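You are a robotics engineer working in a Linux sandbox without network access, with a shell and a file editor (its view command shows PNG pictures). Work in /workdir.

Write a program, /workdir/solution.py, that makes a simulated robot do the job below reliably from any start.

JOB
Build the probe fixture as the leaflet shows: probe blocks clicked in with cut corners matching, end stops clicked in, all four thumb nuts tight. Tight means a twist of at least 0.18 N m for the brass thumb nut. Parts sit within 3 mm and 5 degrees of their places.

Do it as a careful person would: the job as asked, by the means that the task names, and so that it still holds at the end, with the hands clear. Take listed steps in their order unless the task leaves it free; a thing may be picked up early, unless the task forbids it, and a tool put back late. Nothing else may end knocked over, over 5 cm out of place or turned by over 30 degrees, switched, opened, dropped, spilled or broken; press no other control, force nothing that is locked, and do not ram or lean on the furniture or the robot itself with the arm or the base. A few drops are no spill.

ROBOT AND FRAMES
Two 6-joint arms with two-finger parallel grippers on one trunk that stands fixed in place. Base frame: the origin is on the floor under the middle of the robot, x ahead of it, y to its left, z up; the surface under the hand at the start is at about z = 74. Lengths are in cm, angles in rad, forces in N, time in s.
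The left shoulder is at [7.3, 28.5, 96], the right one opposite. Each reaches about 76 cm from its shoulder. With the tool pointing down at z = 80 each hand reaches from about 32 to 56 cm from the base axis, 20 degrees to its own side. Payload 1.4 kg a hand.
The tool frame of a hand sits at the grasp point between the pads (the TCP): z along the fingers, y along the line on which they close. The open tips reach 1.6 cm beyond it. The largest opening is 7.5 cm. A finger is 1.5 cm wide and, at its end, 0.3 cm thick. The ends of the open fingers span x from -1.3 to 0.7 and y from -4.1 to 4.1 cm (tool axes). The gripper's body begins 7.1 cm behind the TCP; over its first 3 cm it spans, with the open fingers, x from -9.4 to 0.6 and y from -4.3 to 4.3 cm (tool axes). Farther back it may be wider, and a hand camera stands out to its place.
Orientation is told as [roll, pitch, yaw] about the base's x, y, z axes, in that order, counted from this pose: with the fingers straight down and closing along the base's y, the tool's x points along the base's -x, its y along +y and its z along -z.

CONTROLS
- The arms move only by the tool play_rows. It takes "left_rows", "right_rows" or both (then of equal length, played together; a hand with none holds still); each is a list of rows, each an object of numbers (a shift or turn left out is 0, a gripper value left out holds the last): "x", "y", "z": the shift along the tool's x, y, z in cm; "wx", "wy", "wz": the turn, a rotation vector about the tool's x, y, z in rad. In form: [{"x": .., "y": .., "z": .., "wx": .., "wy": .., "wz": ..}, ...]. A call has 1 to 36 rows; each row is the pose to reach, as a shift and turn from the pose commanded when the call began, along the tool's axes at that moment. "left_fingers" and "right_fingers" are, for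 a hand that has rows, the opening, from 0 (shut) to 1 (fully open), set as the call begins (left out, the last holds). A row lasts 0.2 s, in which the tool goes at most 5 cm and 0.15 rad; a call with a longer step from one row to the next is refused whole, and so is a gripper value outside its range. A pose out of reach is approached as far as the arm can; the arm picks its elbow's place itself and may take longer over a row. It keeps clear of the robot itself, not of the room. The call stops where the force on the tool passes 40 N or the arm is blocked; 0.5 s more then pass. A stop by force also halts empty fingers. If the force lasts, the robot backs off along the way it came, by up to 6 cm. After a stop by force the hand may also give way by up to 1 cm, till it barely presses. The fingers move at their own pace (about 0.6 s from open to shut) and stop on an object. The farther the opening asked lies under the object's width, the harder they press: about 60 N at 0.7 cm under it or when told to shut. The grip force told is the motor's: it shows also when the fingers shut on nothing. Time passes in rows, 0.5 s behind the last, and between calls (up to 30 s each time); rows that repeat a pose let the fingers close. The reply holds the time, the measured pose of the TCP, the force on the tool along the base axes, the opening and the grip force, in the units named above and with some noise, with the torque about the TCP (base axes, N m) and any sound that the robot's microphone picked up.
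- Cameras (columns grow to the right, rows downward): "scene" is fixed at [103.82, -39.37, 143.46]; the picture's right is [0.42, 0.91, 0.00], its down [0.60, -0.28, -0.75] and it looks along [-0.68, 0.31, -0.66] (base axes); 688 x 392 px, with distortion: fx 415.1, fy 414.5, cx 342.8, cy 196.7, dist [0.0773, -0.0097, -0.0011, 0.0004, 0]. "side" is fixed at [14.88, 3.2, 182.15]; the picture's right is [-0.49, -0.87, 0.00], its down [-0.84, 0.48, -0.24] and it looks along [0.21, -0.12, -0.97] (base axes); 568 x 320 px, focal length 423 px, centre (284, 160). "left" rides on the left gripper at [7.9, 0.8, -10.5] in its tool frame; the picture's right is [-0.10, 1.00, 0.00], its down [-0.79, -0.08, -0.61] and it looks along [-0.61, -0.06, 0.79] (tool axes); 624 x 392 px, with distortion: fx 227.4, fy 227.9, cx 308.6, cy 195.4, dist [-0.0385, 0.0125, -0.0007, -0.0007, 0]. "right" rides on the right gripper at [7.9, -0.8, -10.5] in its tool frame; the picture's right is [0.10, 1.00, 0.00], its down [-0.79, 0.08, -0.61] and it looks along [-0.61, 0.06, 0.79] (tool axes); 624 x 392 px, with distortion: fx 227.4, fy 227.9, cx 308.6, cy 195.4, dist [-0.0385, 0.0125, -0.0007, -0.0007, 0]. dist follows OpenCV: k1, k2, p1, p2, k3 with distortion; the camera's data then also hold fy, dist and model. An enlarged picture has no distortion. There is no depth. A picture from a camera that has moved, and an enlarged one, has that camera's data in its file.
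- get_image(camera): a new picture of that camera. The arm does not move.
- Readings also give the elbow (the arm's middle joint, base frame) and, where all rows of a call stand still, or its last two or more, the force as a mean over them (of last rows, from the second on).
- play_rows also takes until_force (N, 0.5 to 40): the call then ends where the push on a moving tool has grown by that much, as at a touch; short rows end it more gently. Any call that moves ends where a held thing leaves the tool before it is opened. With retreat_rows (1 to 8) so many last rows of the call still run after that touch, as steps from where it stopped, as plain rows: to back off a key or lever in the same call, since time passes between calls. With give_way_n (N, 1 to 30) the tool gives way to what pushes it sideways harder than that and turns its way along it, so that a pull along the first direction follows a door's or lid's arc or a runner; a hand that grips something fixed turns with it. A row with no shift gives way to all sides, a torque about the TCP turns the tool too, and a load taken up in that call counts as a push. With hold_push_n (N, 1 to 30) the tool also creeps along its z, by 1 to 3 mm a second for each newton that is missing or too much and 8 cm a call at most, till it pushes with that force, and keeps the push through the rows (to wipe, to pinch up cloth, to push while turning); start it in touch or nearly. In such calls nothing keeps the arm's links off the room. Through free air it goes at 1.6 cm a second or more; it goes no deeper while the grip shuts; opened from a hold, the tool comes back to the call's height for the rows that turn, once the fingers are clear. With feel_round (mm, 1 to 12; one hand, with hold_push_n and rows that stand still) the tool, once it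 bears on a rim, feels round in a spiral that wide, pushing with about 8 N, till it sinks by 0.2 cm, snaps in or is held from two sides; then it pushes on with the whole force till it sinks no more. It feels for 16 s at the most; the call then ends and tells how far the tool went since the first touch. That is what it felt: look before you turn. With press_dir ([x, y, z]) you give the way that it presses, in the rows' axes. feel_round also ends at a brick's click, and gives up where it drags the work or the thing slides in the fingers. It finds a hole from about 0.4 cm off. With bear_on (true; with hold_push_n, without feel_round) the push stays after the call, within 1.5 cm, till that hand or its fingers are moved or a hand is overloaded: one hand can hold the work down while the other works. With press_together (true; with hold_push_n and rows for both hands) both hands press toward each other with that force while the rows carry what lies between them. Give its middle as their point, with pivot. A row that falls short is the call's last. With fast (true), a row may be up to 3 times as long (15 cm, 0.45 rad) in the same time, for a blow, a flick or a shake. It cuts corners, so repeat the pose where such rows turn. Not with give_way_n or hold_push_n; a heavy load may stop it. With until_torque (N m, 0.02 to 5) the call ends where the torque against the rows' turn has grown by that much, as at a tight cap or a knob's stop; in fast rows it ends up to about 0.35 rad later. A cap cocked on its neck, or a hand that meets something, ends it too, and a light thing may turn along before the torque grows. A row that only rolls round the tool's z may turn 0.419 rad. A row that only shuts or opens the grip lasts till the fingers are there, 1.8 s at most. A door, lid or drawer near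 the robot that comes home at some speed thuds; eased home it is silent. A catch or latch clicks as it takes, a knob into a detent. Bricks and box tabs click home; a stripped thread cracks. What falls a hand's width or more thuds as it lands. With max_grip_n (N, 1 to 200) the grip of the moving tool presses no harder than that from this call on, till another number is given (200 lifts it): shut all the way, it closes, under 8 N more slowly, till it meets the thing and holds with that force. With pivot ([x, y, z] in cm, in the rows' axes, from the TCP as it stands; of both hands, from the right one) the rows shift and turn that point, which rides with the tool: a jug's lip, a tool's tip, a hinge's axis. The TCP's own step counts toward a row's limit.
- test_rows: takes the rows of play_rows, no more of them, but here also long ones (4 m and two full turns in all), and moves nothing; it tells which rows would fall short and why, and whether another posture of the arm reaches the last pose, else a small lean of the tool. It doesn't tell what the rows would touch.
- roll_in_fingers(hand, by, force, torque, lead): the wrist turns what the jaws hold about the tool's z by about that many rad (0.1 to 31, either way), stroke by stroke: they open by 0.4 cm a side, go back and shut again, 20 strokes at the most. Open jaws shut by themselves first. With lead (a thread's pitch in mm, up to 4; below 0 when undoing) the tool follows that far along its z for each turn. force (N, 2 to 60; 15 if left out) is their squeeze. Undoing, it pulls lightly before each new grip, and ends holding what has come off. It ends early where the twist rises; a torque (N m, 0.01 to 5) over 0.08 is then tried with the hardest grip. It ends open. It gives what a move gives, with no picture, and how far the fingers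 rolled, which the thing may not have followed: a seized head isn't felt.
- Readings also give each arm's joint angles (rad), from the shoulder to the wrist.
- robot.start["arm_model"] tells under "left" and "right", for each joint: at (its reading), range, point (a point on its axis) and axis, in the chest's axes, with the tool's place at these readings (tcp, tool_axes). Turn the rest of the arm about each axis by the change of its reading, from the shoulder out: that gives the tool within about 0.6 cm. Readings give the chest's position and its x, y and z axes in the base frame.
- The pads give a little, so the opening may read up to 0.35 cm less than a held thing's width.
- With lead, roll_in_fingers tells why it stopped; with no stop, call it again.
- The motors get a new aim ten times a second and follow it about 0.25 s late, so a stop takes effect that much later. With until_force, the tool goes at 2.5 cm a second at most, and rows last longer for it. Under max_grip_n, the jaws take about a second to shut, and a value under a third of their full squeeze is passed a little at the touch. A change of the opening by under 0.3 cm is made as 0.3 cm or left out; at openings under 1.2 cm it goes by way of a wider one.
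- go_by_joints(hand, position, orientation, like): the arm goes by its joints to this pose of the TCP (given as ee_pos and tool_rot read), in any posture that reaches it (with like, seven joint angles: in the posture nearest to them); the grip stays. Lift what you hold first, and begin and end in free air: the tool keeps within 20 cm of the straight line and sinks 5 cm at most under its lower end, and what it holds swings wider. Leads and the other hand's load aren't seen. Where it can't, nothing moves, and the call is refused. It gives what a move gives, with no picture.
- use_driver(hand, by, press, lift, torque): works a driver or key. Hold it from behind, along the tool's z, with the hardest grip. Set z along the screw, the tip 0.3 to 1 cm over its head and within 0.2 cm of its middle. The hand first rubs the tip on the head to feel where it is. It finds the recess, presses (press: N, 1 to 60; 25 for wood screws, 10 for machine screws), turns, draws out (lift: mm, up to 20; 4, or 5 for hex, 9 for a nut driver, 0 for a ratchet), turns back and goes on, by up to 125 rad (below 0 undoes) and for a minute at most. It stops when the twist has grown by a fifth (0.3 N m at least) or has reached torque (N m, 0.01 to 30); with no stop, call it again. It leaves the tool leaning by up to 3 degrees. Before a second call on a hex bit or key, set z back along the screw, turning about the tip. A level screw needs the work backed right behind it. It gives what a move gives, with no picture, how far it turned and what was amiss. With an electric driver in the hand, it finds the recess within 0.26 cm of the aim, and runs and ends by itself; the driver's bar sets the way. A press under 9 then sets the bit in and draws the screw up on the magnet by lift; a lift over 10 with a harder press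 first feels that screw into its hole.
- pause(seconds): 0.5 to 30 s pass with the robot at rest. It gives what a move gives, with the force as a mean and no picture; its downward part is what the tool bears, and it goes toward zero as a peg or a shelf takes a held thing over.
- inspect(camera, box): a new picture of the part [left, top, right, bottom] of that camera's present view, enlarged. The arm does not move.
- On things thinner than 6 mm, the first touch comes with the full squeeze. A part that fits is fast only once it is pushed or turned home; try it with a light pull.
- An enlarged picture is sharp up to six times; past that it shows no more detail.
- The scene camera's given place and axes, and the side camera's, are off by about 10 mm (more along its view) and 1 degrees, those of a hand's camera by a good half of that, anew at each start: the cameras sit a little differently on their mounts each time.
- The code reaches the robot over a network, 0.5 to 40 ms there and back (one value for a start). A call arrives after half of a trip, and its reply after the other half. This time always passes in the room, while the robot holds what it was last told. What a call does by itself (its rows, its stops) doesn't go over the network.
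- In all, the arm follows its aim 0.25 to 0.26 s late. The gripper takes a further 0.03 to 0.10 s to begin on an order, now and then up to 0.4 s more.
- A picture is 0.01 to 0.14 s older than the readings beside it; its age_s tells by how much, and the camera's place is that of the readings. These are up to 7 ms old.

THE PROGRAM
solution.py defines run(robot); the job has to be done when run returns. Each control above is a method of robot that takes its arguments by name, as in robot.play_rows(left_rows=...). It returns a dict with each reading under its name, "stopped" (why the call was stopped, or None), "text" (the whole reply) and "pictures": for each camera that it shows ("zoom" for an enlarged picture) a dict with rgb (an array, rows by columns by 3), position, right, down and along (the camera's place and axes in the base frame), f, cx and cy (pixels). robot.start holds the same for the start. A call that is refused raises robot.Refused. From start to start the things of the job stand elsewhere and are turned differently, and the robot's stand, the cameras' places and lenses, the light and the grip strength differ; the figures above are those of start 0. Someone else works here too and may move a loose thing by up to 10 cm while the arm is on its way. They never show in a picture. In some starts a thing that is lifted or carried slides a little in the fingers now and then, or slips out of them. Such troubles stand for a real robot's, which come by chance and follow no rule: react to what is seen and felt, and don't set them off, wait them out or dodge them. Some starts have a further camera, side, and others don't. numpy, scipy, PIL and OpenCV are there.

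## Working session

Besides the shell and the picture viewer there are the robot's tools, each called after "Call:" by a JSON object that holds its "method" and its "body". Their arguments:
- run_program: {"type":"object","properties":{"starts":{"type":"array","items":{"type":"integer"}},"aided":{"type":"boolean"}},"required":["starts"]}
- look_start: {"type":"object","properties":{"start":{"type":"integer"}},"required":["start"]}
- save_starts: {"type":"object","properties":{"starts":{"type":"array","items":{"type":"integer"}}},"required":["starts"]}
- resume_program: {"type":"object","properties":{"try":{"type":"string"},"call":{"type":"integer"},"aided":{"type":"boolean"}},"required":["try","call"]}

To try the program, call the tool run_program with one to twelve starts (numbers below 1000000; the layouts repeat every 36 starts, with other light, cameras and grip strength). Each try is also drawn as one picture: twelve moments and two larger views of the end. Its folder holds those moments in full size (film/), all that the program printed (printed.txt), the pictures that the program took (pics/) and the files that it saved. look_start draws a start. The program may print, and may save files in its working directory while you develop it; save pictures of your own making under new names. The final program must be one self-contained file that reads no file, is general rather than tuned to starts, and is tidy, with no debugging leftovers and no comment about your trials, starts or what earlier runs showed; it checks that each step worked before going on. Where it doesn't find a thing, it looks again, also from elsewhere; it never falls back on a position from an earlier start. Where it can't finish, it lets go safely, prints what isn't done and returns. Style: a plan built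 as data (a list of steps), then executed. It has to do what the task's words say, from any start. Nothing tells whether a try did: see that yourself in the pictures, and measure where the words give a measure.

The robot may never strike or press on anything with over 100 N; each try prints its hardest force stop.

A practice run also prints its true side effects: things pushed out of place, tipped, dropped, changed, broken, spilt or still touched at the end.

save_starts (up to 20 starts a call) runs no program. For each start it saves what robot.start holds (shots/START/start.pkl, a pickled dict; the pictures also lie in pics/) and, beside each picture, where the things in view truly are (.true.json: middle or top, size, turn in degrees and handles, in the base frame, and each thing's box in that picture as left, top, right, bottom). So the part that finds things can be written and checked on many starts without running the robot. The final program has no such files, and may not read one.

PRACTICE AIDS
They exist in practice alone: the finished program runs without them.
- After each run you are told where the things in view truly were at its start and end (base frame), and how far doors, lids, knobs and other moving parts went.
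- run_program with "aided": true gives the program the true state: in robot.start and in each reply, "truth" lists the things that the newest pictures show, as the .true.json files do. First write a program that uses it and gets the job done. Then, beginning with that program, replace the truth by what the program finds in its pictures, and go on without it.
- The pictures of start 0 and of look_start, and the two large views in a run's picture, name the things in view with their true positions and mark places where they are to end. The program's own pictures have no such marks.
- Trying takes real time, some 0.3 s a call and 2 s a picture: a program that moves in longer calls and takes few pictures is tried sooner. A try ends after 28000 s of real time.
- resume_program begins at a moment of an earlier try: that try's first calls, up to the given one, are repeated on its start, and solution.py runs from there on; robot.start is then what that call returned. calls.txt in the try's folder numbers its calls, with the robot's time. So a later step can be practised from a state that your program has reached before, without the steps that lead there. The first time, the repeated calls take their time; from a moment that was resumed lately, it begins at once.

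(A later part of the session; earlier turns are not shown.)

Call:
{"method": "run_program", "body": {"starts": [37,48,49,50,51,52,53,54,55,56,57,58]}}

```text
start 37: the program ran to its end; ended at 231 s after 176 calls; force stops 0; side effects: none; picture: runs/035_start37/film.png
truly, at the start (base frame, cm): white floating plate middle [48.4, 24.8, 75.3], turned 117.0 degrees; steel spring middle [69.5, -27.4, 75.3], turned 116.0 degrees; steel spring middle [36.2, -36.0, 75.3], turned 96.0 degrees; steel spring middle [46.3, -19.6, 76.0], turned -13.0 degrees; steel spring middle [53.2, -44.8, 75.3], turned -180.0 degrees; red probe block middle [61.0, -32.3, 76.3], turned -90.0 degrees; yellow probe block middle [38.8, -11.7, 75.5], turned 1.0 degrees; blue probe block middle [61.0, -26.8, 76.3], turned -90.0 degrees; green probe block middle [65.3, -45.9, 75.5], turned -161.0 degrees; brass thumb nut middle [42.2, 0.6, 75.0], turned -161.0 degrees; orange end stop middle [55.2, -21.3, 75.8], turned -90.0 degrees; brass thumb nut middle [44.8, -26.7, 75.7], turned -90.0 degrees; orange end stop middle [55.2, -26.8, 75.8], turned -90.0 degrees; brass thumb nut middle [44.8, -32.2, 75.7], turned -90.0 degrees; orange end stop middle [55.2, -32.3, 75.8], turned -90.0 degrees; brass thumb nut middle [38.8, -43.1, 75.0], turned 62.0 degrees
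truly, at the end (base frame, cm): white floating plate middle [48.4, 24.8, 75.3], turned 117.0 degrees; steel spring middle [69.5, -27.4, 75.3], turned 116.0 degrees; steel spring middle [36.2, -36.0, 75.3], turned 96.0 degrees; steel spring middle [46.3, -19.6, 76.0], turned -13.0 degrees; steel spring middle [53.2, -44.8, 75.3], turned -180.0 degrees; red probe block middle [61.0, -32.3, 76.3], turned -90.0 degrees; yellow probe block middle [38.8, -11.7, 75.5], turned 1.0 degrees; blue probe block middle [61.0, -26.8, 76.3], turned -90.0 degrees; green probe block middle [65.3, -45.9, 75.5], turned -161.0 degrees; brass thumb nut middle [42.2, 0.6, 75.0], turned -161.0 degrees; orange end stop middle [55.2, -21.3, 75.8], turned -90.0 degrees; brass thumb nut middle [44.8, -26.7, 75.7], turned -90.0 degrees; orange end stop middle [55.2, -26.8, 75.8], turned -90.0 degrees; brass thumb nut middle [44.8, -32.2, 75.7], turned -90.0 degrees; orange end stop middle [55.2, -32.3, 75.8], turned -90.0 degrees; brass thumb nut middle [38.8, -43.1, 75.0], turned 62.0 degrees
missing [] t 230.8

start 48: the program ran to its end; ended at 315 s after 229 calls; force stops 0; side effects: none; picture: runs/035_start48/film.png
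truly, at the start (base frame, cm): white floating plate middle [47.0, 27.4, 75.3], turned -154.0 degrees; steel spring middle [71.3, -29.7, 75.3], turned 36.0 degrees; steel spring middle [37.3, -25.1, 75.3], turned 128.0 degrees; steel spring middle [38.2, -32.5, 75.3], turned 110.0 degrees; steel spring middle [68.9, -34.4, 75.3], turned 14.0 degrees; red probe block middle [61.0, -32.3, 76.3], turned -90.0 degrees; yellow probe block middle [40.6, -4.7, 75.5], turned -137.0 degrees; blue probe block middle [61.0, -26.8, 76.3], turned -90.0 degrees; green probe block middle [70.7, -41.1, 75.5], turned -175.0 degrees; brass thumb nut middle [56.1, -16.9, 75.0], turned 131.0 degrees; orange end stop middle [55.2, -21.3, 75.8], turned -90.0 degrees; brass thumb nut middle [44.8, -26.8, 75.7], turned -90.0 degrees; orange end stop middle [55.2, -26.8, 75.8], turned -90.0 degrees; brass thumb nut middle [44.8, -32.3, 75.7], turned -90.0 degrees; orange end stop middle [55.2, -32.3, 75.8], turned -90.0 degrees; brass thumb nut middle [54.6, -44.9, 75.0], turned 108.0 degrees
truly, at the end (base frame, cm): white floating plate middle [47.0, 27.4, 75.3], turned -154.0 degrees; steel spring middle [71.3, -29.7, 75.3], turned 36.0 degrees; steel spring middle [37.3, -25.1, 75.3], turned 128.0 degrees; steel spring middle [38.2, -32.5, 75.3], turned 110.0 degrees; steel spring middle [68.9, -34.4, 75.3], turned 14.0 degrees; red probe block middle [61.0, -32.3, 76.3], turned -90.0 degrees; yellow probe block middle [41.3, 2.6, 75.5], turned -137.0 degrees; blue probe block middle [61.0, -26.8, 76.3], turned -90.0 degrees; green probe block middle [70.7, -41.1, 75.5], turned -175.0 degrees; brass thumb nut middle [56.1, -16.9, 75.0], turned 131.0 degrees; orange end stop middle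 [55.2, -21.3, 75.8], turned -90.0 degrees; brass thumb nut middle [44.8, -26.8, 75.7], turned -90.0 degrees; orange end stop middle [55.2, -26.8, 75.8], turned -90.0 degrees; brass thumb nut middle [44.8, -32.3, 75.7], turned -90.0 degrees; orange end stop middle [55.2, -32.3, 75.8], turned -90.0 degrees; brass thumb nut middle [54.6, -44.9, 75.0], turned 108.0 degrees
missing [] t 314.8

start 49: the program ran to its end; ended at 371 s after 270 calls; force stops 0; side effects: none; picture: runs/035_start49/film.png
truly, at the start (base frame, cm): white floating plate middle [49.7, 34.3, 75.3], turned -77.0 degrees; steel spring middle [74.9, -41.6, 75.3], turned -13.0 degrees; steel spring middle [74.6, -29.9, 75.3], turned -134.0 degrees; steel spring middle [44.1, -20.3, 76.0], turned -145.0 degrees; steel spring middle [72.7, -36.5, 75.3], turned -164.0 degrees; red probe block middle [61.0, -32.3, 76.3], turned -90.0 degrees; yellow probe block middle [65.0, -18.7, 76.0], turned 146.0 degrees; blue probe block middle [64.0, -26.6, 76.2], turned 69.0 degrees; green probe block middle [43.8, -43.4, 75.5], turned -52.0 degrees; brass thumb nut middle [36.0, -23.1, 75.0], turned -150.0 degrees; orange end stop middle [55.2, -21.3, 75.8], turned -90.0 degrees; brass thumb nut middle [47.1, -26.1, 75.7], turned -168.0 degrees; orange end stop middle [55.2, -26.8, 75.8], turned -90.0 degrees; brass thumb nut middle [49.8, -32.2, 75.7], turned 96.0 degrees; orange end stop middle [55.2, -32.3, 75.8], turned -90.0 degrees; brass thumb nut middle [36.0, -34.0, 75.0], turned -108.0 degrees
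truly, at the end (base frame, cm): white floating plate middle [49.7, 34.3, 75.3], turned -77.0 degrees; steel spring middle [74.9, -41.6, 75.3], turned -13.0 degrees; steel spring middle [74.6, -29.9, 75.3], turned -134.0 degrees; steel spring middle [44.1, -20.3, 76.0], turned -145.0 degrees; steel spring middle [72.7, -36.5, 75.3], turned -164.0 degrees; red probe block middle [61.0, -32.3, 76.3], turned -90.0 degrees; yellow probe block middle [65.0, -18.7, 76.0], turned 146.0 degrees; blue probe block middle [64.0, -26.6, 76.2], turned 69.0 degrees; green probe block middle [43.8, -43.4, 75.5], turned -52.0 degrees; brass thumb nut middle [36.0, -23.1, 75.0], turned -150.0 degrees; orange end stop middle [55.2, -21.3, 75.8], turned -90.0 degrees; brass thumb nut middle [47.1, -26.1, 75.7], turned -168.0 degrees; orange end stop middle [55.2, -26.8, 75.8], turned -90.0 degrees; brass thumb nut middle [49.8, -32.2, 75.7], turned 96.0 degrees; orange end stop middle [55.2, -32.3, 75.8], turned -90.0 degrees; brass thumb nut middle [36.0, -34.0, 75.0], turned -108.0 degrees
missing [] t 370.5

start 50: the program ran to its end; ended at 243 s after 182 calls; force stops 0; side effects: none; picture: runs/035_start50/film.png
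truly, at the start (base frame, cm): white floating plate middle [52.0, 37.9, 75.3], turned 179.0 degrees; steel spring middle [33.7, -15.3, 76.0], turned 10.0 degrees; steel spring middle [56.5, 0.8, 75.3], turned -51.0 degrees; steel spring middle [58.1, -22.4, 75.3], turned -176.0 degrees; steel spring middle [25.7, -5.4, 75.3], turned 83.0 degrees; red probe block middle [51.0, -27.3, 76.3], turned -90.0 degrees; yellow probe block middle [42.9, -11.3, 75.8], turned 25.0 degrees; blue probe block middle [51.0, -21.8, 76.3], turned -90.0 degrees; green probe block middle [38.1, -41.3, 75.5], turned 124.0 degrees; brass thumb nut middle [32.1, 2.2, 75.0], turned -25.0 degrees; orange end stop middle [45.2, -16.3, 75.8], turned -90.0 degrees; brass thumb nut middle [34.8, -21.8, 75.7], turned -90.0 degrees; orange end stop middle [45.2, -21.8, 75.8], turned -90.0 degrees; brass thumb nut middle [34.8, -27.3, 75.7], turned -90.0 degrees; orange end stop middle [45.2, -27.3, 75.8], turned -90.0 degrees; brass thumb nut middle [27.2, -33.2, 75.0], turned 163.0 degrees
truly, at the end (base frame, cm): white floating plate middle [52.0, 37.9, 75.3], turned 179.0 degrees; steel spring middle [33.7, -15.3, 76.0], turned 10.0 degrees; steel spring middle [56.5, 0.8, 75.3], turned -51.0 degrees; steel spring middle [58.1, -22.4, 75.3], turned -176.0 degrees; steel spring middle [25.7, -5.4, 75.3], turned 83.0 degrees; red probe block middle [51.0, -27.3, 76.3], turned -90.0 degrees; yellow probe block middle [42.9, -11.3, 75.8], turned 25.0 degrees; blue probe block middle [51.0, -21.8, 76.3], turned -90.0 degrees; green probe block middle [38.1, -41.3, 75.5], turned 124.0 degrees; brass thumb nut middle [32.1, 2.2, 75.0], turned -25.0 degrees; orange end stop middle [45.2,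 -16.3, 75.8], turned -90.0 degrees; brass thumb nut middle [34.8, -21.8, 75.7], turned -90.0 degrees; orange end stop middle [45.2, -21.8, 75.8], turned -90.0 degrees; brass thumb nut middle [34.8, -27.3, 75.7], turned -90.0 degrees; orange end stop middle [45.2, -27.3, 75.8], turned -90.0 degrees; brass thumb nut middle [27.2, -33.2, 75.0], turned 163.0 degrees
missing [] t 242.9

start 51: the program ran to its end; ended at 285 s after 226 calls; force stops 0; side effects: none; picture: runs/035_start51/film.png
truly, at the start (base frame, cm): white floating plate middle [42.0, 44.5, 75.3], turned -79.0 degrees; steel spring middle [64.6, -26.0, 75.3], turned -167.0 degrees; steel spring middle [31.8, -6.2, 75.3], turned -134.0 degrees; steel spring middle [36.8, 11.9, 75.3], turned -20.0 degrees; steel spring middle [29.9, -0.6, 75.3], turned -79.0 degrees; red probe block middle [56.0, -17.2, 76.3], turned -90.0 degrees; yellow probe block middle [36.6, 7.3, 75.5], turned -90.0 degrees; blue probe block middle [56.0, -11.7, 76.3], turned -90.0 degrees; green probe block middle [38.0, -30.4, 75.5], turned 126.0 degrees; brass thumb nut middle [36.5, 26.0, 75.0], turned 26.0 degrees; orange end stop middle [50.2, -6.2, 75.8], turned -90.0 degrees; brass thumb nut middle [39.8, -11.7, 75.7], turned -90.0 degrees; orange end stop middle [50.2, -11.7, 75.8], turned -90.0 degrees; brass thumb nut middle [39.8, -17.2, 75.7], turned -90.0 degrees; orange end stop middle [50.2, -17.2, 75.8], turned -90.0 degrees; brass thumb nut middle [30.0, -13.7, 75.0], turned 16.0 degrees
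truly, at the end (base frame, cm): white floating plate middle [42.0, 44.5, 75.3], turned -79.0 degrees; steel spring middle [64.6, -26.0, 75.3], turned -167.0 degrees; steel spring middle [31.8, -6.2, 75.3], turned -134.0 degrees; steel spring middle [36.8, 11.9, 75.3], turned -20.0 degrees; steel spring middle [29.9, -0.6, 75.3], turned -79.0 degrees; red probe block middle [56.0, -17.2, 76.3], turned -90.0 degrees; yellow probe block middle [36.6, 7.3, 75.5], turned -90.0 degrees; blue probe block middle [56.0, -11.7, 76.3], turned -90.0 degrees; green probe block middle [38.0, -30.4, 75.5], turned 126.0 degrees; brass thumb nut middle [36.5, 26.0, 75.0], turned 26.0 degrees; orange end stop middle [50.2, -6.2, 75.8], turned -90.0 degrees; brass thumb nut middle [39.8, -11.7, 75.7], turned -90.0 degrees; orange end stop middle [50.2, -11.7, 75.8], turned -90.0 degrees; brass thumb nut middle [39.8, -17.2, 75.7], turned -90.0 degrees; orange end stop middle [50.2, -17.2, 75.8], turned -90.0 degrees; brass thumb nut middle [30.0, -13.7, 75.0], turned 16.0 degrees
missing [] t 285.4

start 52: the program ran to its end; ended at 0 s after 0 calls; force stops 0; side effects: none; picture: runs/035_start52/film.png
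truly, at the start (base frame, cm): white floating plate middle [51.3, 45.2, 75.3], turned 36.0 degrees; steel spring middle [46.9, -3.3, 76.0], turned -58.0 degrees; steel spring middle [35.4, 0.5, 75.3], turned 58.0 degrees; steel spring middle [69.8, -17.0, 75.3], turned -113.0 degrees; steel spring middle [32.4, -13.6, 75.3], turned 21.0 degrees; red probe block middle [56.0, -17.3, 76.3], turned -90.0 degrees; yellow probe block middle [32.1, 11.5, 75.5], turned 56.0 degrees; blue probe block middle [56.0, -11.8, 76.3], turned -90.0 degrees; green probe block middle [44.1, -25.5, 76.2], turned -93.0 degrees; brass thumb nut middle [56.6, -1.3, 75.3], turned -9.0 degrees; orange end stop middle [51.1, -1.4, 74.6], turned 66.0 degrees; brass thumb nut middle [39.8, -11.8, 75.7], turned -90.0 degrees; orange end stop middle [50.2, -11.8, 75.8], turned -90.0 degrees; brass thumb nut middle [42.0, -18.0, 75.7], turned -146.0 degrees; orange end stop middle [50.2, -17.3, 75.8], turned -90.0 degrees; brass thumb nut middle [46.2, -36.5, 75.0], turned -83.0 degrees
truly, at the end (base frame, cm): white floating plate middle [51.3, 45.2, 75.3], turned 36.0 degrees; steel spring middle [46.9, -3.3, 76.0], turned -58.0 degrees; steel spring middle [35.4, 0.5, 75.3], turned 58.0 degrees; steel spring middle [69.8, -17.0, 75.3], turned -113.0 degrees; steel spring middle [32.4, -13.6, 75.3], turned 21.0 degrees; red probe block middle [56.0, -17.3, 76.3], turned -90.0 degrees; yellow probe block middle [32.1, 11.5, 75.5], turned 56.0 degrees; blue probe block middle [56.0, -11.8, 76.3], turned -90.0 degrees; green probe block middle [44.1, -25.5, 76.2], turned -93.0 degrees; brass thumb nut middle [56.6, -1.3, 75.3], turned -9.0 degrees; orange end stop middle [51.1, -1.4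, 74.6], turned 66.0 degrees; brass thumb nut middle [39.8, -11.8, 75.7], turned -90.0 degrees; orange end stop middle [50.2, -11.8, 75.8], turned -90.0 degrees; brass thumb nut middle [42.0, -18.0, 75.7], turned -146.0 degrees; orange end stop middle [50.2, -17.3, 75.8], turned -90.0 degrees; brass thumb nut middle [46.2, -36.5, 75.0], turned -83.0 degrees
Traceback (most recent call last):
  File "solution.py", line 2545, in run
    cell.survey()
    ~~~~~~~~~~~^^
  File "solution.py", line 1798, in survey
    self.calibrate(left)
    ~~~~~~~~~~~~~~^^^^^^
  File "solution.py", line 1591, in calibrate
    self.bring_out(arm)
    ~~~~~~~~~~~~~~^^^^^
  File "solution.py", line 1546, in bring_out
    self.park(other)
    ~~~~~~~~~^^^^^^^
  File "solution.py", line 1573, in park
    arm.follow(route(arm, self.things + [self.clutter], T, round(arm.width, 1)))
               ~~~~~^^^^^^^^^^^^^^^^^^^^^^^^^^^^^^^^^^^^^^^^^^^^^^^^^^^^^^^^^^^
  File "solution.py", line 969, in route
    raise Trouble("no free way found")
<run_path>.Trouble: no free way found

start 53: the program ran to its end; ended at 271 s after 199 calls; force stops 0; side effects: none; picture: runs/035_start53/film.png
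truly, at the start (base frame, cm): white floating plate middle [46.2, 36.5, 75.3], turned -47.0 degrees; steel spring middle [65.4, -20.5, 75.3], turned -30.0 degrees; steel spring middle [32.1, 11.0, 75.3], turned -98.0 degrees; steel spring middle [32.3, -4.3, 75.3], turned 65.0 degrees; steel spring middle [34.4, -15.9, 75.3], turned -117.0 degrees; red probe block middle [56.0, -22.3, 76.3], turned -90.0 degrees; yellow probe block middle [49.2, -6.4, 75.8], turned -106.0 degrees; blue probe block middle [56.0, -16.8, 76.3], turned -90.0 degrees; green probe block middle [41.6, -34.5, 75.5], turned 159.0 degrees; brass thumb nut middle [39.8, -11.3, 75.7], turned -90.0 degrees; orange end stop middle [50.2, -11.3, 75.8], turned -90.0 degrees; brass thumb nut middle [39.8, -16.8, 75.7], turned -90.0 degrees; orange end stop middle [50.2, -16.8, 75.8], turned -90.0 degrees; brass thumb nut middle [39.8, -22.3, 75.7], turned -90.0 degrees; orange end stop middle [50.2, -22.3, 75.8], turned -90.0 degrees; brass thumb nut middle [72.6, -29.4, 75.0], turned -172.0 degrees
truly, at the end (base frame, cm): white floating plate middle [46.2, 36.5, 75.3], turned -47.0 degrees; steel spring middle [65.4, -20.5, 75.3], turned -30.0 degrees; steel spring middle [32.1, 11.0, 75.3], turned -98.0 degrees; steel spring middle [32.3, -4.3, 75.3], turned 65.0 degrees; steel spring middle [34.4, -15.9, 75.3], turned -117.0 degrees; red probe block middle [56.0, -22.3, 76.3], turned -90.0 degrees; yellow probe block middle [49.2, -6.4, 75.8], turned -106.0 degrees; blue probe block middle [56.0, -16.8, 76.3], turned -90.0 degrees; green probe block middle [41.6, -34.5, 75.5], turned 159.0 degrees; brass thumb nut middle [39.8, -11.3, 75.7], turned -90.0 degrees; orange end stop middle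 [50.2, -11.3, 75.8], turned -90.0 degrees; brass thumb nut middle [39.8, -16.8, 75.7], turned -90.0 degrees; orange end stop middle [50.2, -16.8, 75.8], turned -90.0 degrees; brass thumb nut middle [39.8, -22.3, 75.7], turned -90.0 degrees; orange end stop middle [50.2, -22.3, 75.8], turned -90.0 degrees; brass thumb nut middle [72.6, -29.4, 75.0], turned -172.0 degrees
missing [] t 270.6

start 54: the program ran to its end; ended at 326 s after 225 calls; force stops 0; side effects: none; picture: runs/035_start54/film.png
truly, at the start (base frame, cm): white floating plate middle [32.5, 40.2, 75.3], turned -85.0 degrees; steel spring middle [33.8, 22.1, 75.3], turned -131.0 degrees; steel spring middle [34.7, -34.3, 75.3], turned -13.0 degrees; steel spring middle [29.8, 2.9, 75.3], turned -150.0 degrees; steel spring middle [50.3, -30.1, 75.3], turned 154.0 degrees; red probe block middle [49.0, -17.0, 76.3], turned -91.0 degrees; yellow probe block middle [31.7, 8.0, 75.5], turned 20.0 degrees; blue probe block middle [49.1, -11.5, 76.3], turned -91.0 degrees; green probe block middle [39.3, -32.8, 75.5], turned 166.0 degrees; brass thumb nut middle [29.8, 16.4, 75.0], turned 85.0 degrees; orange end stop middle [43.4, -5.9, 75.8], turned -91.0 degrees; brass thumb nut middle [32.9, -11.2, 75.7], turned -91.0 degrees; orange end stop middle [43.3, -11.4, 75.8], turned -91.0 degrees; brass thumb nut middle [32.8, -16.7, 75.7], turned -91.0 degrees; orange end stop middle [43.2, -16.9, 75.8], turned -91.0 degrees; brass thumb nut middle [26.1, -29.1, 75.0], turned 85.0 degrees
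truly, at the end (base frame, cm): white floating plate middle [32.5, 40.2, 75.3], turned -85.0 degrees; steel spring middle [33.8, 22.1, 75.3], turned -131.0 degrees; steel spring middle [34.7, -34.3, 75.3], turned -13.0 degrees; steel spring middle [29.8, 2.9, 75.3], turned -150.0 degrees; steel spring middle [50.3, -30.1, 75.3], turned 154.0 degrees; red probe block middle [49.0, -17.0, 76.3], turned -91.0 degrees; yellow probe block middle [31.7, 8.0, 75.5], turned 20.0 degrees; blue probe block middle [49.1, -11.5, 76.3], turned -91.0 degrees; green probe block middle [41.5, -39.9, 75.5], turned 169.0 degrees; brass thumb nut middle [29.8, 16.4, 75.0], turned 85.0 degrees; orange end stop middle [43.4, -5.9, 75.8], turned -91.0 degrees; brass thumb nut middle [32.9, -11.2, 75.7], turned -91.0 degrees; orange end stop middle [43.3, -11.4, 75.8], turned -91.0 degrees; brass thumb nut middle [32.8, -16.7, 75.7], turned -91.0 degrees; orange end stop middle [43.2, -16.9, 75.8], turned -91.0 degrees; brass thumb nut middle [26.1, -29.1, 75.0], turned 85.0 degrees
missing [] t 325.8

start 55: the program ran to its end; ended at 281 s after 214 calls; force stops 0; side effects: none; picture: runs/035_start55/film.png
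truly, at the start (base frame, cm): white floating plate middle [54.4, 38.2, 75.3], turned 95.0 degrees; steel spring middle [34.7, -10.6, 75.3], turned -108.0 degrees; steel spring middle [38.5, 6.1, 75.3], turned -14.0 degrees; steel spring middle [50.9, -10.8, 74.7], turned 3.0 degrees; steel spring middle [59.8, -43.2, 75.3], turned 69.0 degrees; red probe block middle [56.0, -27.3, 76.3], turned -90.0 degrees; yellow probe block middle [33.9, -1.1, 75.5], turned 77.0 degrees; blue probe block middle [56.0, -21.8, 76.3], turned -90.0 degrees; green probe block middle [42.3, -47.3, 75.5], turned 129.0 degrees; brass thumb nut middle [32.9, 6.8, 75.0], turned 143.0 degrees; orange end stop middle [50.2, -16.3, 75.8], turned -90.0 degrees; brass thumb nut middle [39.8, -21.7, 75.7], turned -90.0 degrees; orange end stop middle [50.2, -21.8, 75.8], turned -90.0 degrees; brass thumb nut middle [44.6, -24.4, 75.7], turned -9.0 degrees; orange end stop middle [50.2, -27.3, 75.8], turned -90.0 degrees; brass thumb nut middle [32.6, -34.5, 75.0], turned 128.0 degrees
truly, at the end (base frame, cm): white floating plate middle [54.4, 38.2, 75.3], turned 95.0 degrees; steel spring middle [34.7, -10.6, 75.3], turned -108.0 degrees; steel spring middle [38.5, 6.1, 75.3], turned -14.0 degrees; steel spring middle [50.9, -10.8, 74.7], turned 3.0 degrees; steel spring middle [59.8, -43.2, 75.3], turned 69.0 degrees; red probe block middle [56.0, -27.3, 76.3], turned -90.0 degrees; yellow probe block middle [33.9, -1.1, 75.5], turned 77.0 degrees; blue probe block middle [56.0, -21.8, 76.3], turned -90.0 degrees; green probe block middle [42.3, -47.3, 75.5], turned 129.0 degrees; brass thumb nut middle [32.9, 6.8, 75.0], turned 143.0 degrees; orange end stop middle [50.2, -16.3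, 75.8], turned -90.0 degrees; brass thumb nut middle [39.8, -21.7, 75.7], turned -90.0 degrees; orange end stop middle [50.2, -21.8, 75.8], turned -90.0 degrees; brass thumb nut middle [44.6, -24.4, 75.7], turned -9.0 degrees; orange end stop middle [50.2, -27.3, 75.8], turned -90.0 degrees; brass thumb nut middle [32.6, -34.5, 75.0], turned 128.0 degrees
missing [] t 280.6

start 56: the program ran to its end; ended at 268 s after 206 calls; force stops 0; side effects: none; picture: runs/035_start56/film.png
truly, at the start (base frame, cm): white floating plate middle [43.9, 28.8, 75.3], turned -113.0 degrees; steel spring middle [60.5, -14.9, 75.3], turned -1.0 degrees; steel spring middle [29.8, -14.0, 75.3], turned 84.0 degrees; steel spring middle [31.2, -6.7, 75.3], turned -21.0 degrees; steel spring middle [36.4, 0.8, 75.3], turned -86.0 degrees; red probe block middle [56.0, -32.3, 76.3], turned -90.0 degrees; yellow probe block middle [41.0, -16.0, 75.5], turned 162.0 degrees; blue probe block middle [56.0, -26.8, 76.3], turned -90.0 degrees; green probe block middle [59.0, -48.8, 75.5], turned 5.0 degrees; brass thumb nut middle [55.1, -16.3, 75.0], turned -7.0 degrees; orange end stop middle [50.2, -21.2, 75.8], turned -90.0 degrees; brass thumb nut middle [44.7, -26.8, 75.7], turned -53.0 degrees; orange end stop middle [50.2, -26.7, 75.8], turned -90.0 degrees; brass thumb nut middle [39.8, -32.2, 75.7], turned -90.0 degrees; orange end stop middle [50.2, -32.2, 75.8], turned -90.0 degrees; brass thumb nut middle [29.5, -36.2, 75.0], turned 13.0 degrees
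truly, at the end (base frame, cm): white floating plate middle [43.9, 28.8, 75.3], turned -113.0 degrees; steel spring middle [60.5, -14.9, 75.3], turned -1.0 degrees; steel spring middle [29.8, -14.0, 75.3], turned 84.0 degrees; steel spring middle [31.2, -6.7, 75.3], turned -21.0 degrees; steel spring middle [36.4, 0.8, 75.3], turned -86.0 degrees; red probe block middle [56.0, -32.3, 76.3], turned -90.0 degrees; yellow probe block middle [41.0, -16.0, 75.5], turned 162.0 degrees; blue probe block middle [56.0, -26.8, 76.3], turned -90.0 degrees; green probe block middle [59.0, -48.8, 75.5], turned 5.0 degrees; brass thumb nut middle [55.1, -16.3, 75.0], turned -7.0 degrees; orange end stop middle [50.2, -21.2, 75.8], turned -90.0 degrees; brass thumb nut middle [44.7, -26.8, 75.7], turned -53.0 degrees; orange end stop middle [50.2, -26.7, 75.8], turned -90.0 degrees; brass thumb nut middle [39.8, -32.2, 75.7], turned -90.0 degrees; orange end stop middle [50.2, -32.2, 75.8], turned -90.0 degrees; brass thumb nut middle [29.5, -36.2, 75.0], turned 13.0 degrees
missing [] t 268.4

start 57: the program ran to its end; ended at 273 s after 208 calls; force stops 0; side effects: none; picture: runs/035_start57/film.png
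truly, at the start (base frame, cm): white floating plate middle [37.6, 28.2, 75.3], turned 6.0 degrees; steel spring middle [62.2, -31.2, 75.3], turned -172.0 degrees; steel spring middle [55.8, -30.3, 75.3], turned -112.0 degrees; steel spring middle [26.2, -8.8, 75.3], turned -50.0 degrees; steel spring middle [27.8, -47.1, 75.3], turned -31.0 degrees; red probe block middle [46.0, -32.3, 76.3], turned -90.0 degrees; yellow probe block middle [23.2, -0.1, 75.5], turned -102.0 degrees; blue probe block middle [46.0, -26.8, 76.3], turned -90.0 degrees; green probe block middle [33.3, -47.3, 75.5], turned -35.0 degrees; brass thumb nut middle [27.1, -14.7, 75.0], turned -72.0 degrees; orange end stop middle [40.2, -21.3, 75.8], turned -90.0 degrees; brass thumb nut middle [32.5, -25.9, 75.7], turned 122.0 degrees; orange end stop middle [40.2, -26.8, 75.8], turned -90.0 degrees; brass thumb nut middle [29.8, -32.3, 75.7], turned -90.0 degrees; orange end stop middle [40.2, -32.3, 75.8], turned -90.0 degrees; brass thumb nut middle [41.3, -50.0, 75.0], turned 70.0 degrees
truly, at the end (base frame, cm): white floating plate middle [37.6, 28.2, 75.3], turned 6.0 degrees; steel spring middle [62.2, -31.2, 75.3], turned -172.0 degrees; steel spring middle [55.8, -30.3, 75.3], turned -112.0 degrees; steel spring middle [26.2, -8.8, 75.3], turned -50.0 degrees; steel spring middle [27.8, -47.1, 75.3], turned -31.0 degrees; red probe block middle [46.0, -32.3, 76.3], turned -90.0 degrees; yellow probe block middle [23.2, -0.1, 75.5], turned -102.0 degrees; blue probe block middle [46.0, -26.8, 76.3], turned -90.0 degrees; green probe block middle [33.3, -47.3, 75.5], turned -35.0 degrees; brass thumb nut middle [27.1, -14.7, 75.0], turned -72.0 degrees; orange end stop middle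 [40.2, -21.3, 75.8], turned -90.0 degrees; brass thumb nut middle [32.5, -25.9, 75.7], turned 122.0 degrees; orange end stop middle [40.2, -26.8, 75.8], turned -90.0 degrees; brass thumb nut middle [29.8, -32.3, 75.7], turned -90.0 degrees; orange end stop middle [40.2, -32.3, 75.8], turned -90.0 degrees; brass thumb nut middle [41.3, -50.0, 75.0], turned 70.0 degrees
missing [] t 273.1

start 58: the program ran to its end; ended at 322 s after 255 calls; force stops 0; side effects: none; picture: runs/035_start58/film.png
truly, at the start (base frame, cm): white floating plate middle [42.7, 32.7, 75.3], turned 99.0 degrees; steel spring middle [35.3, 11.4, 75.3], turned -81.0 degrees; steel spring middle [30.6, -17.4, 75.3], turned 174.0 degrees; steel spring middle [62.7, -30.1, 75.3], turned -11.0 degrees; steel spring middle [48.1, -44.9, 75.3], turned 103.0 degrees; red probe block middle [56.0, -27.3, 76.3], turned -90.0 degrees; yellow probe block middle [55.4, -10.3, 75.3], turned 6.0 degrees; blue probe block middle [56.0, -21.7, 76.3], turned -90.0 degrees; green probe block middle [56.0, -32.8, 76.3], turned -90.0 degrees; brass thumb nut middle [36.3, -2.4, 75.0], turned 129.0 degrees; orange end stop middle [50.2, -16.3, 75.8], turned -90.0 degrees; brass thumb nut middle [39.8, -21.7, 75.7], turned -90.0 degrees; orange end stop middle [50.2, -21.8, 75.8], turned -90.0 degrees; brass thumb nut middle [43.2, -27.2, 75.7], turned 34.0 degrees; orange end stop middle [50.2, -27.3, 75.8], turned -90.0 degrees; brass thumb nut middle [45.6, -37.0, 75.2], turned 159.0 degrees
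truly, at the end (base frame, cm): white floating plate middle [42.7, 32.7, 75.3], turned 99.0 degrees; steel spring middle [31.3, 4.4, 75.3], turned -79.0 degrees; steel spring middle [30.6, -17.4, 75.3], turned 174.0 degrees; steel spring middle [62.7, -30.1, 75.3], turned -11.0 degrees; steel spring middle [48.1, -44.9, 75.3], turned 103.0 degrees; red probe block middle [56.0, -27.3, 76.3], turned -90.0 degrees; yellow probe block middle [55.4, -10.3, 75.3], turned 6.0 degrees; blue probe block middle [56.0, -21.7, 76.3], turned -90.0 degrees; green probe block middle [56.0, -32.8, 76.3], turned -90.0 degrees; brass thumb nut middle [36.3, -2.4, 75.0], turned 129.0 degrees; orange end stop middle [50.2, -16.3, 75.8], turned -90.0 degrees; brass thumb nut middle [39.8, -21.7, 75.7], turned -90.0 degrees; orange end stop middle [50.2, -21.8, 75.8], turned -90.0 degrees; brass thumb nut middle [43.2, -27.2, 75.7], turned 34.0 degrees; orange end stop middle [50.2, -27.3, 75.8], turned -90.0 degrees; brass thumb nut middle [45.6, -37.0, 75.2], turned 159.0 degrees
missing [] t 321.7
```

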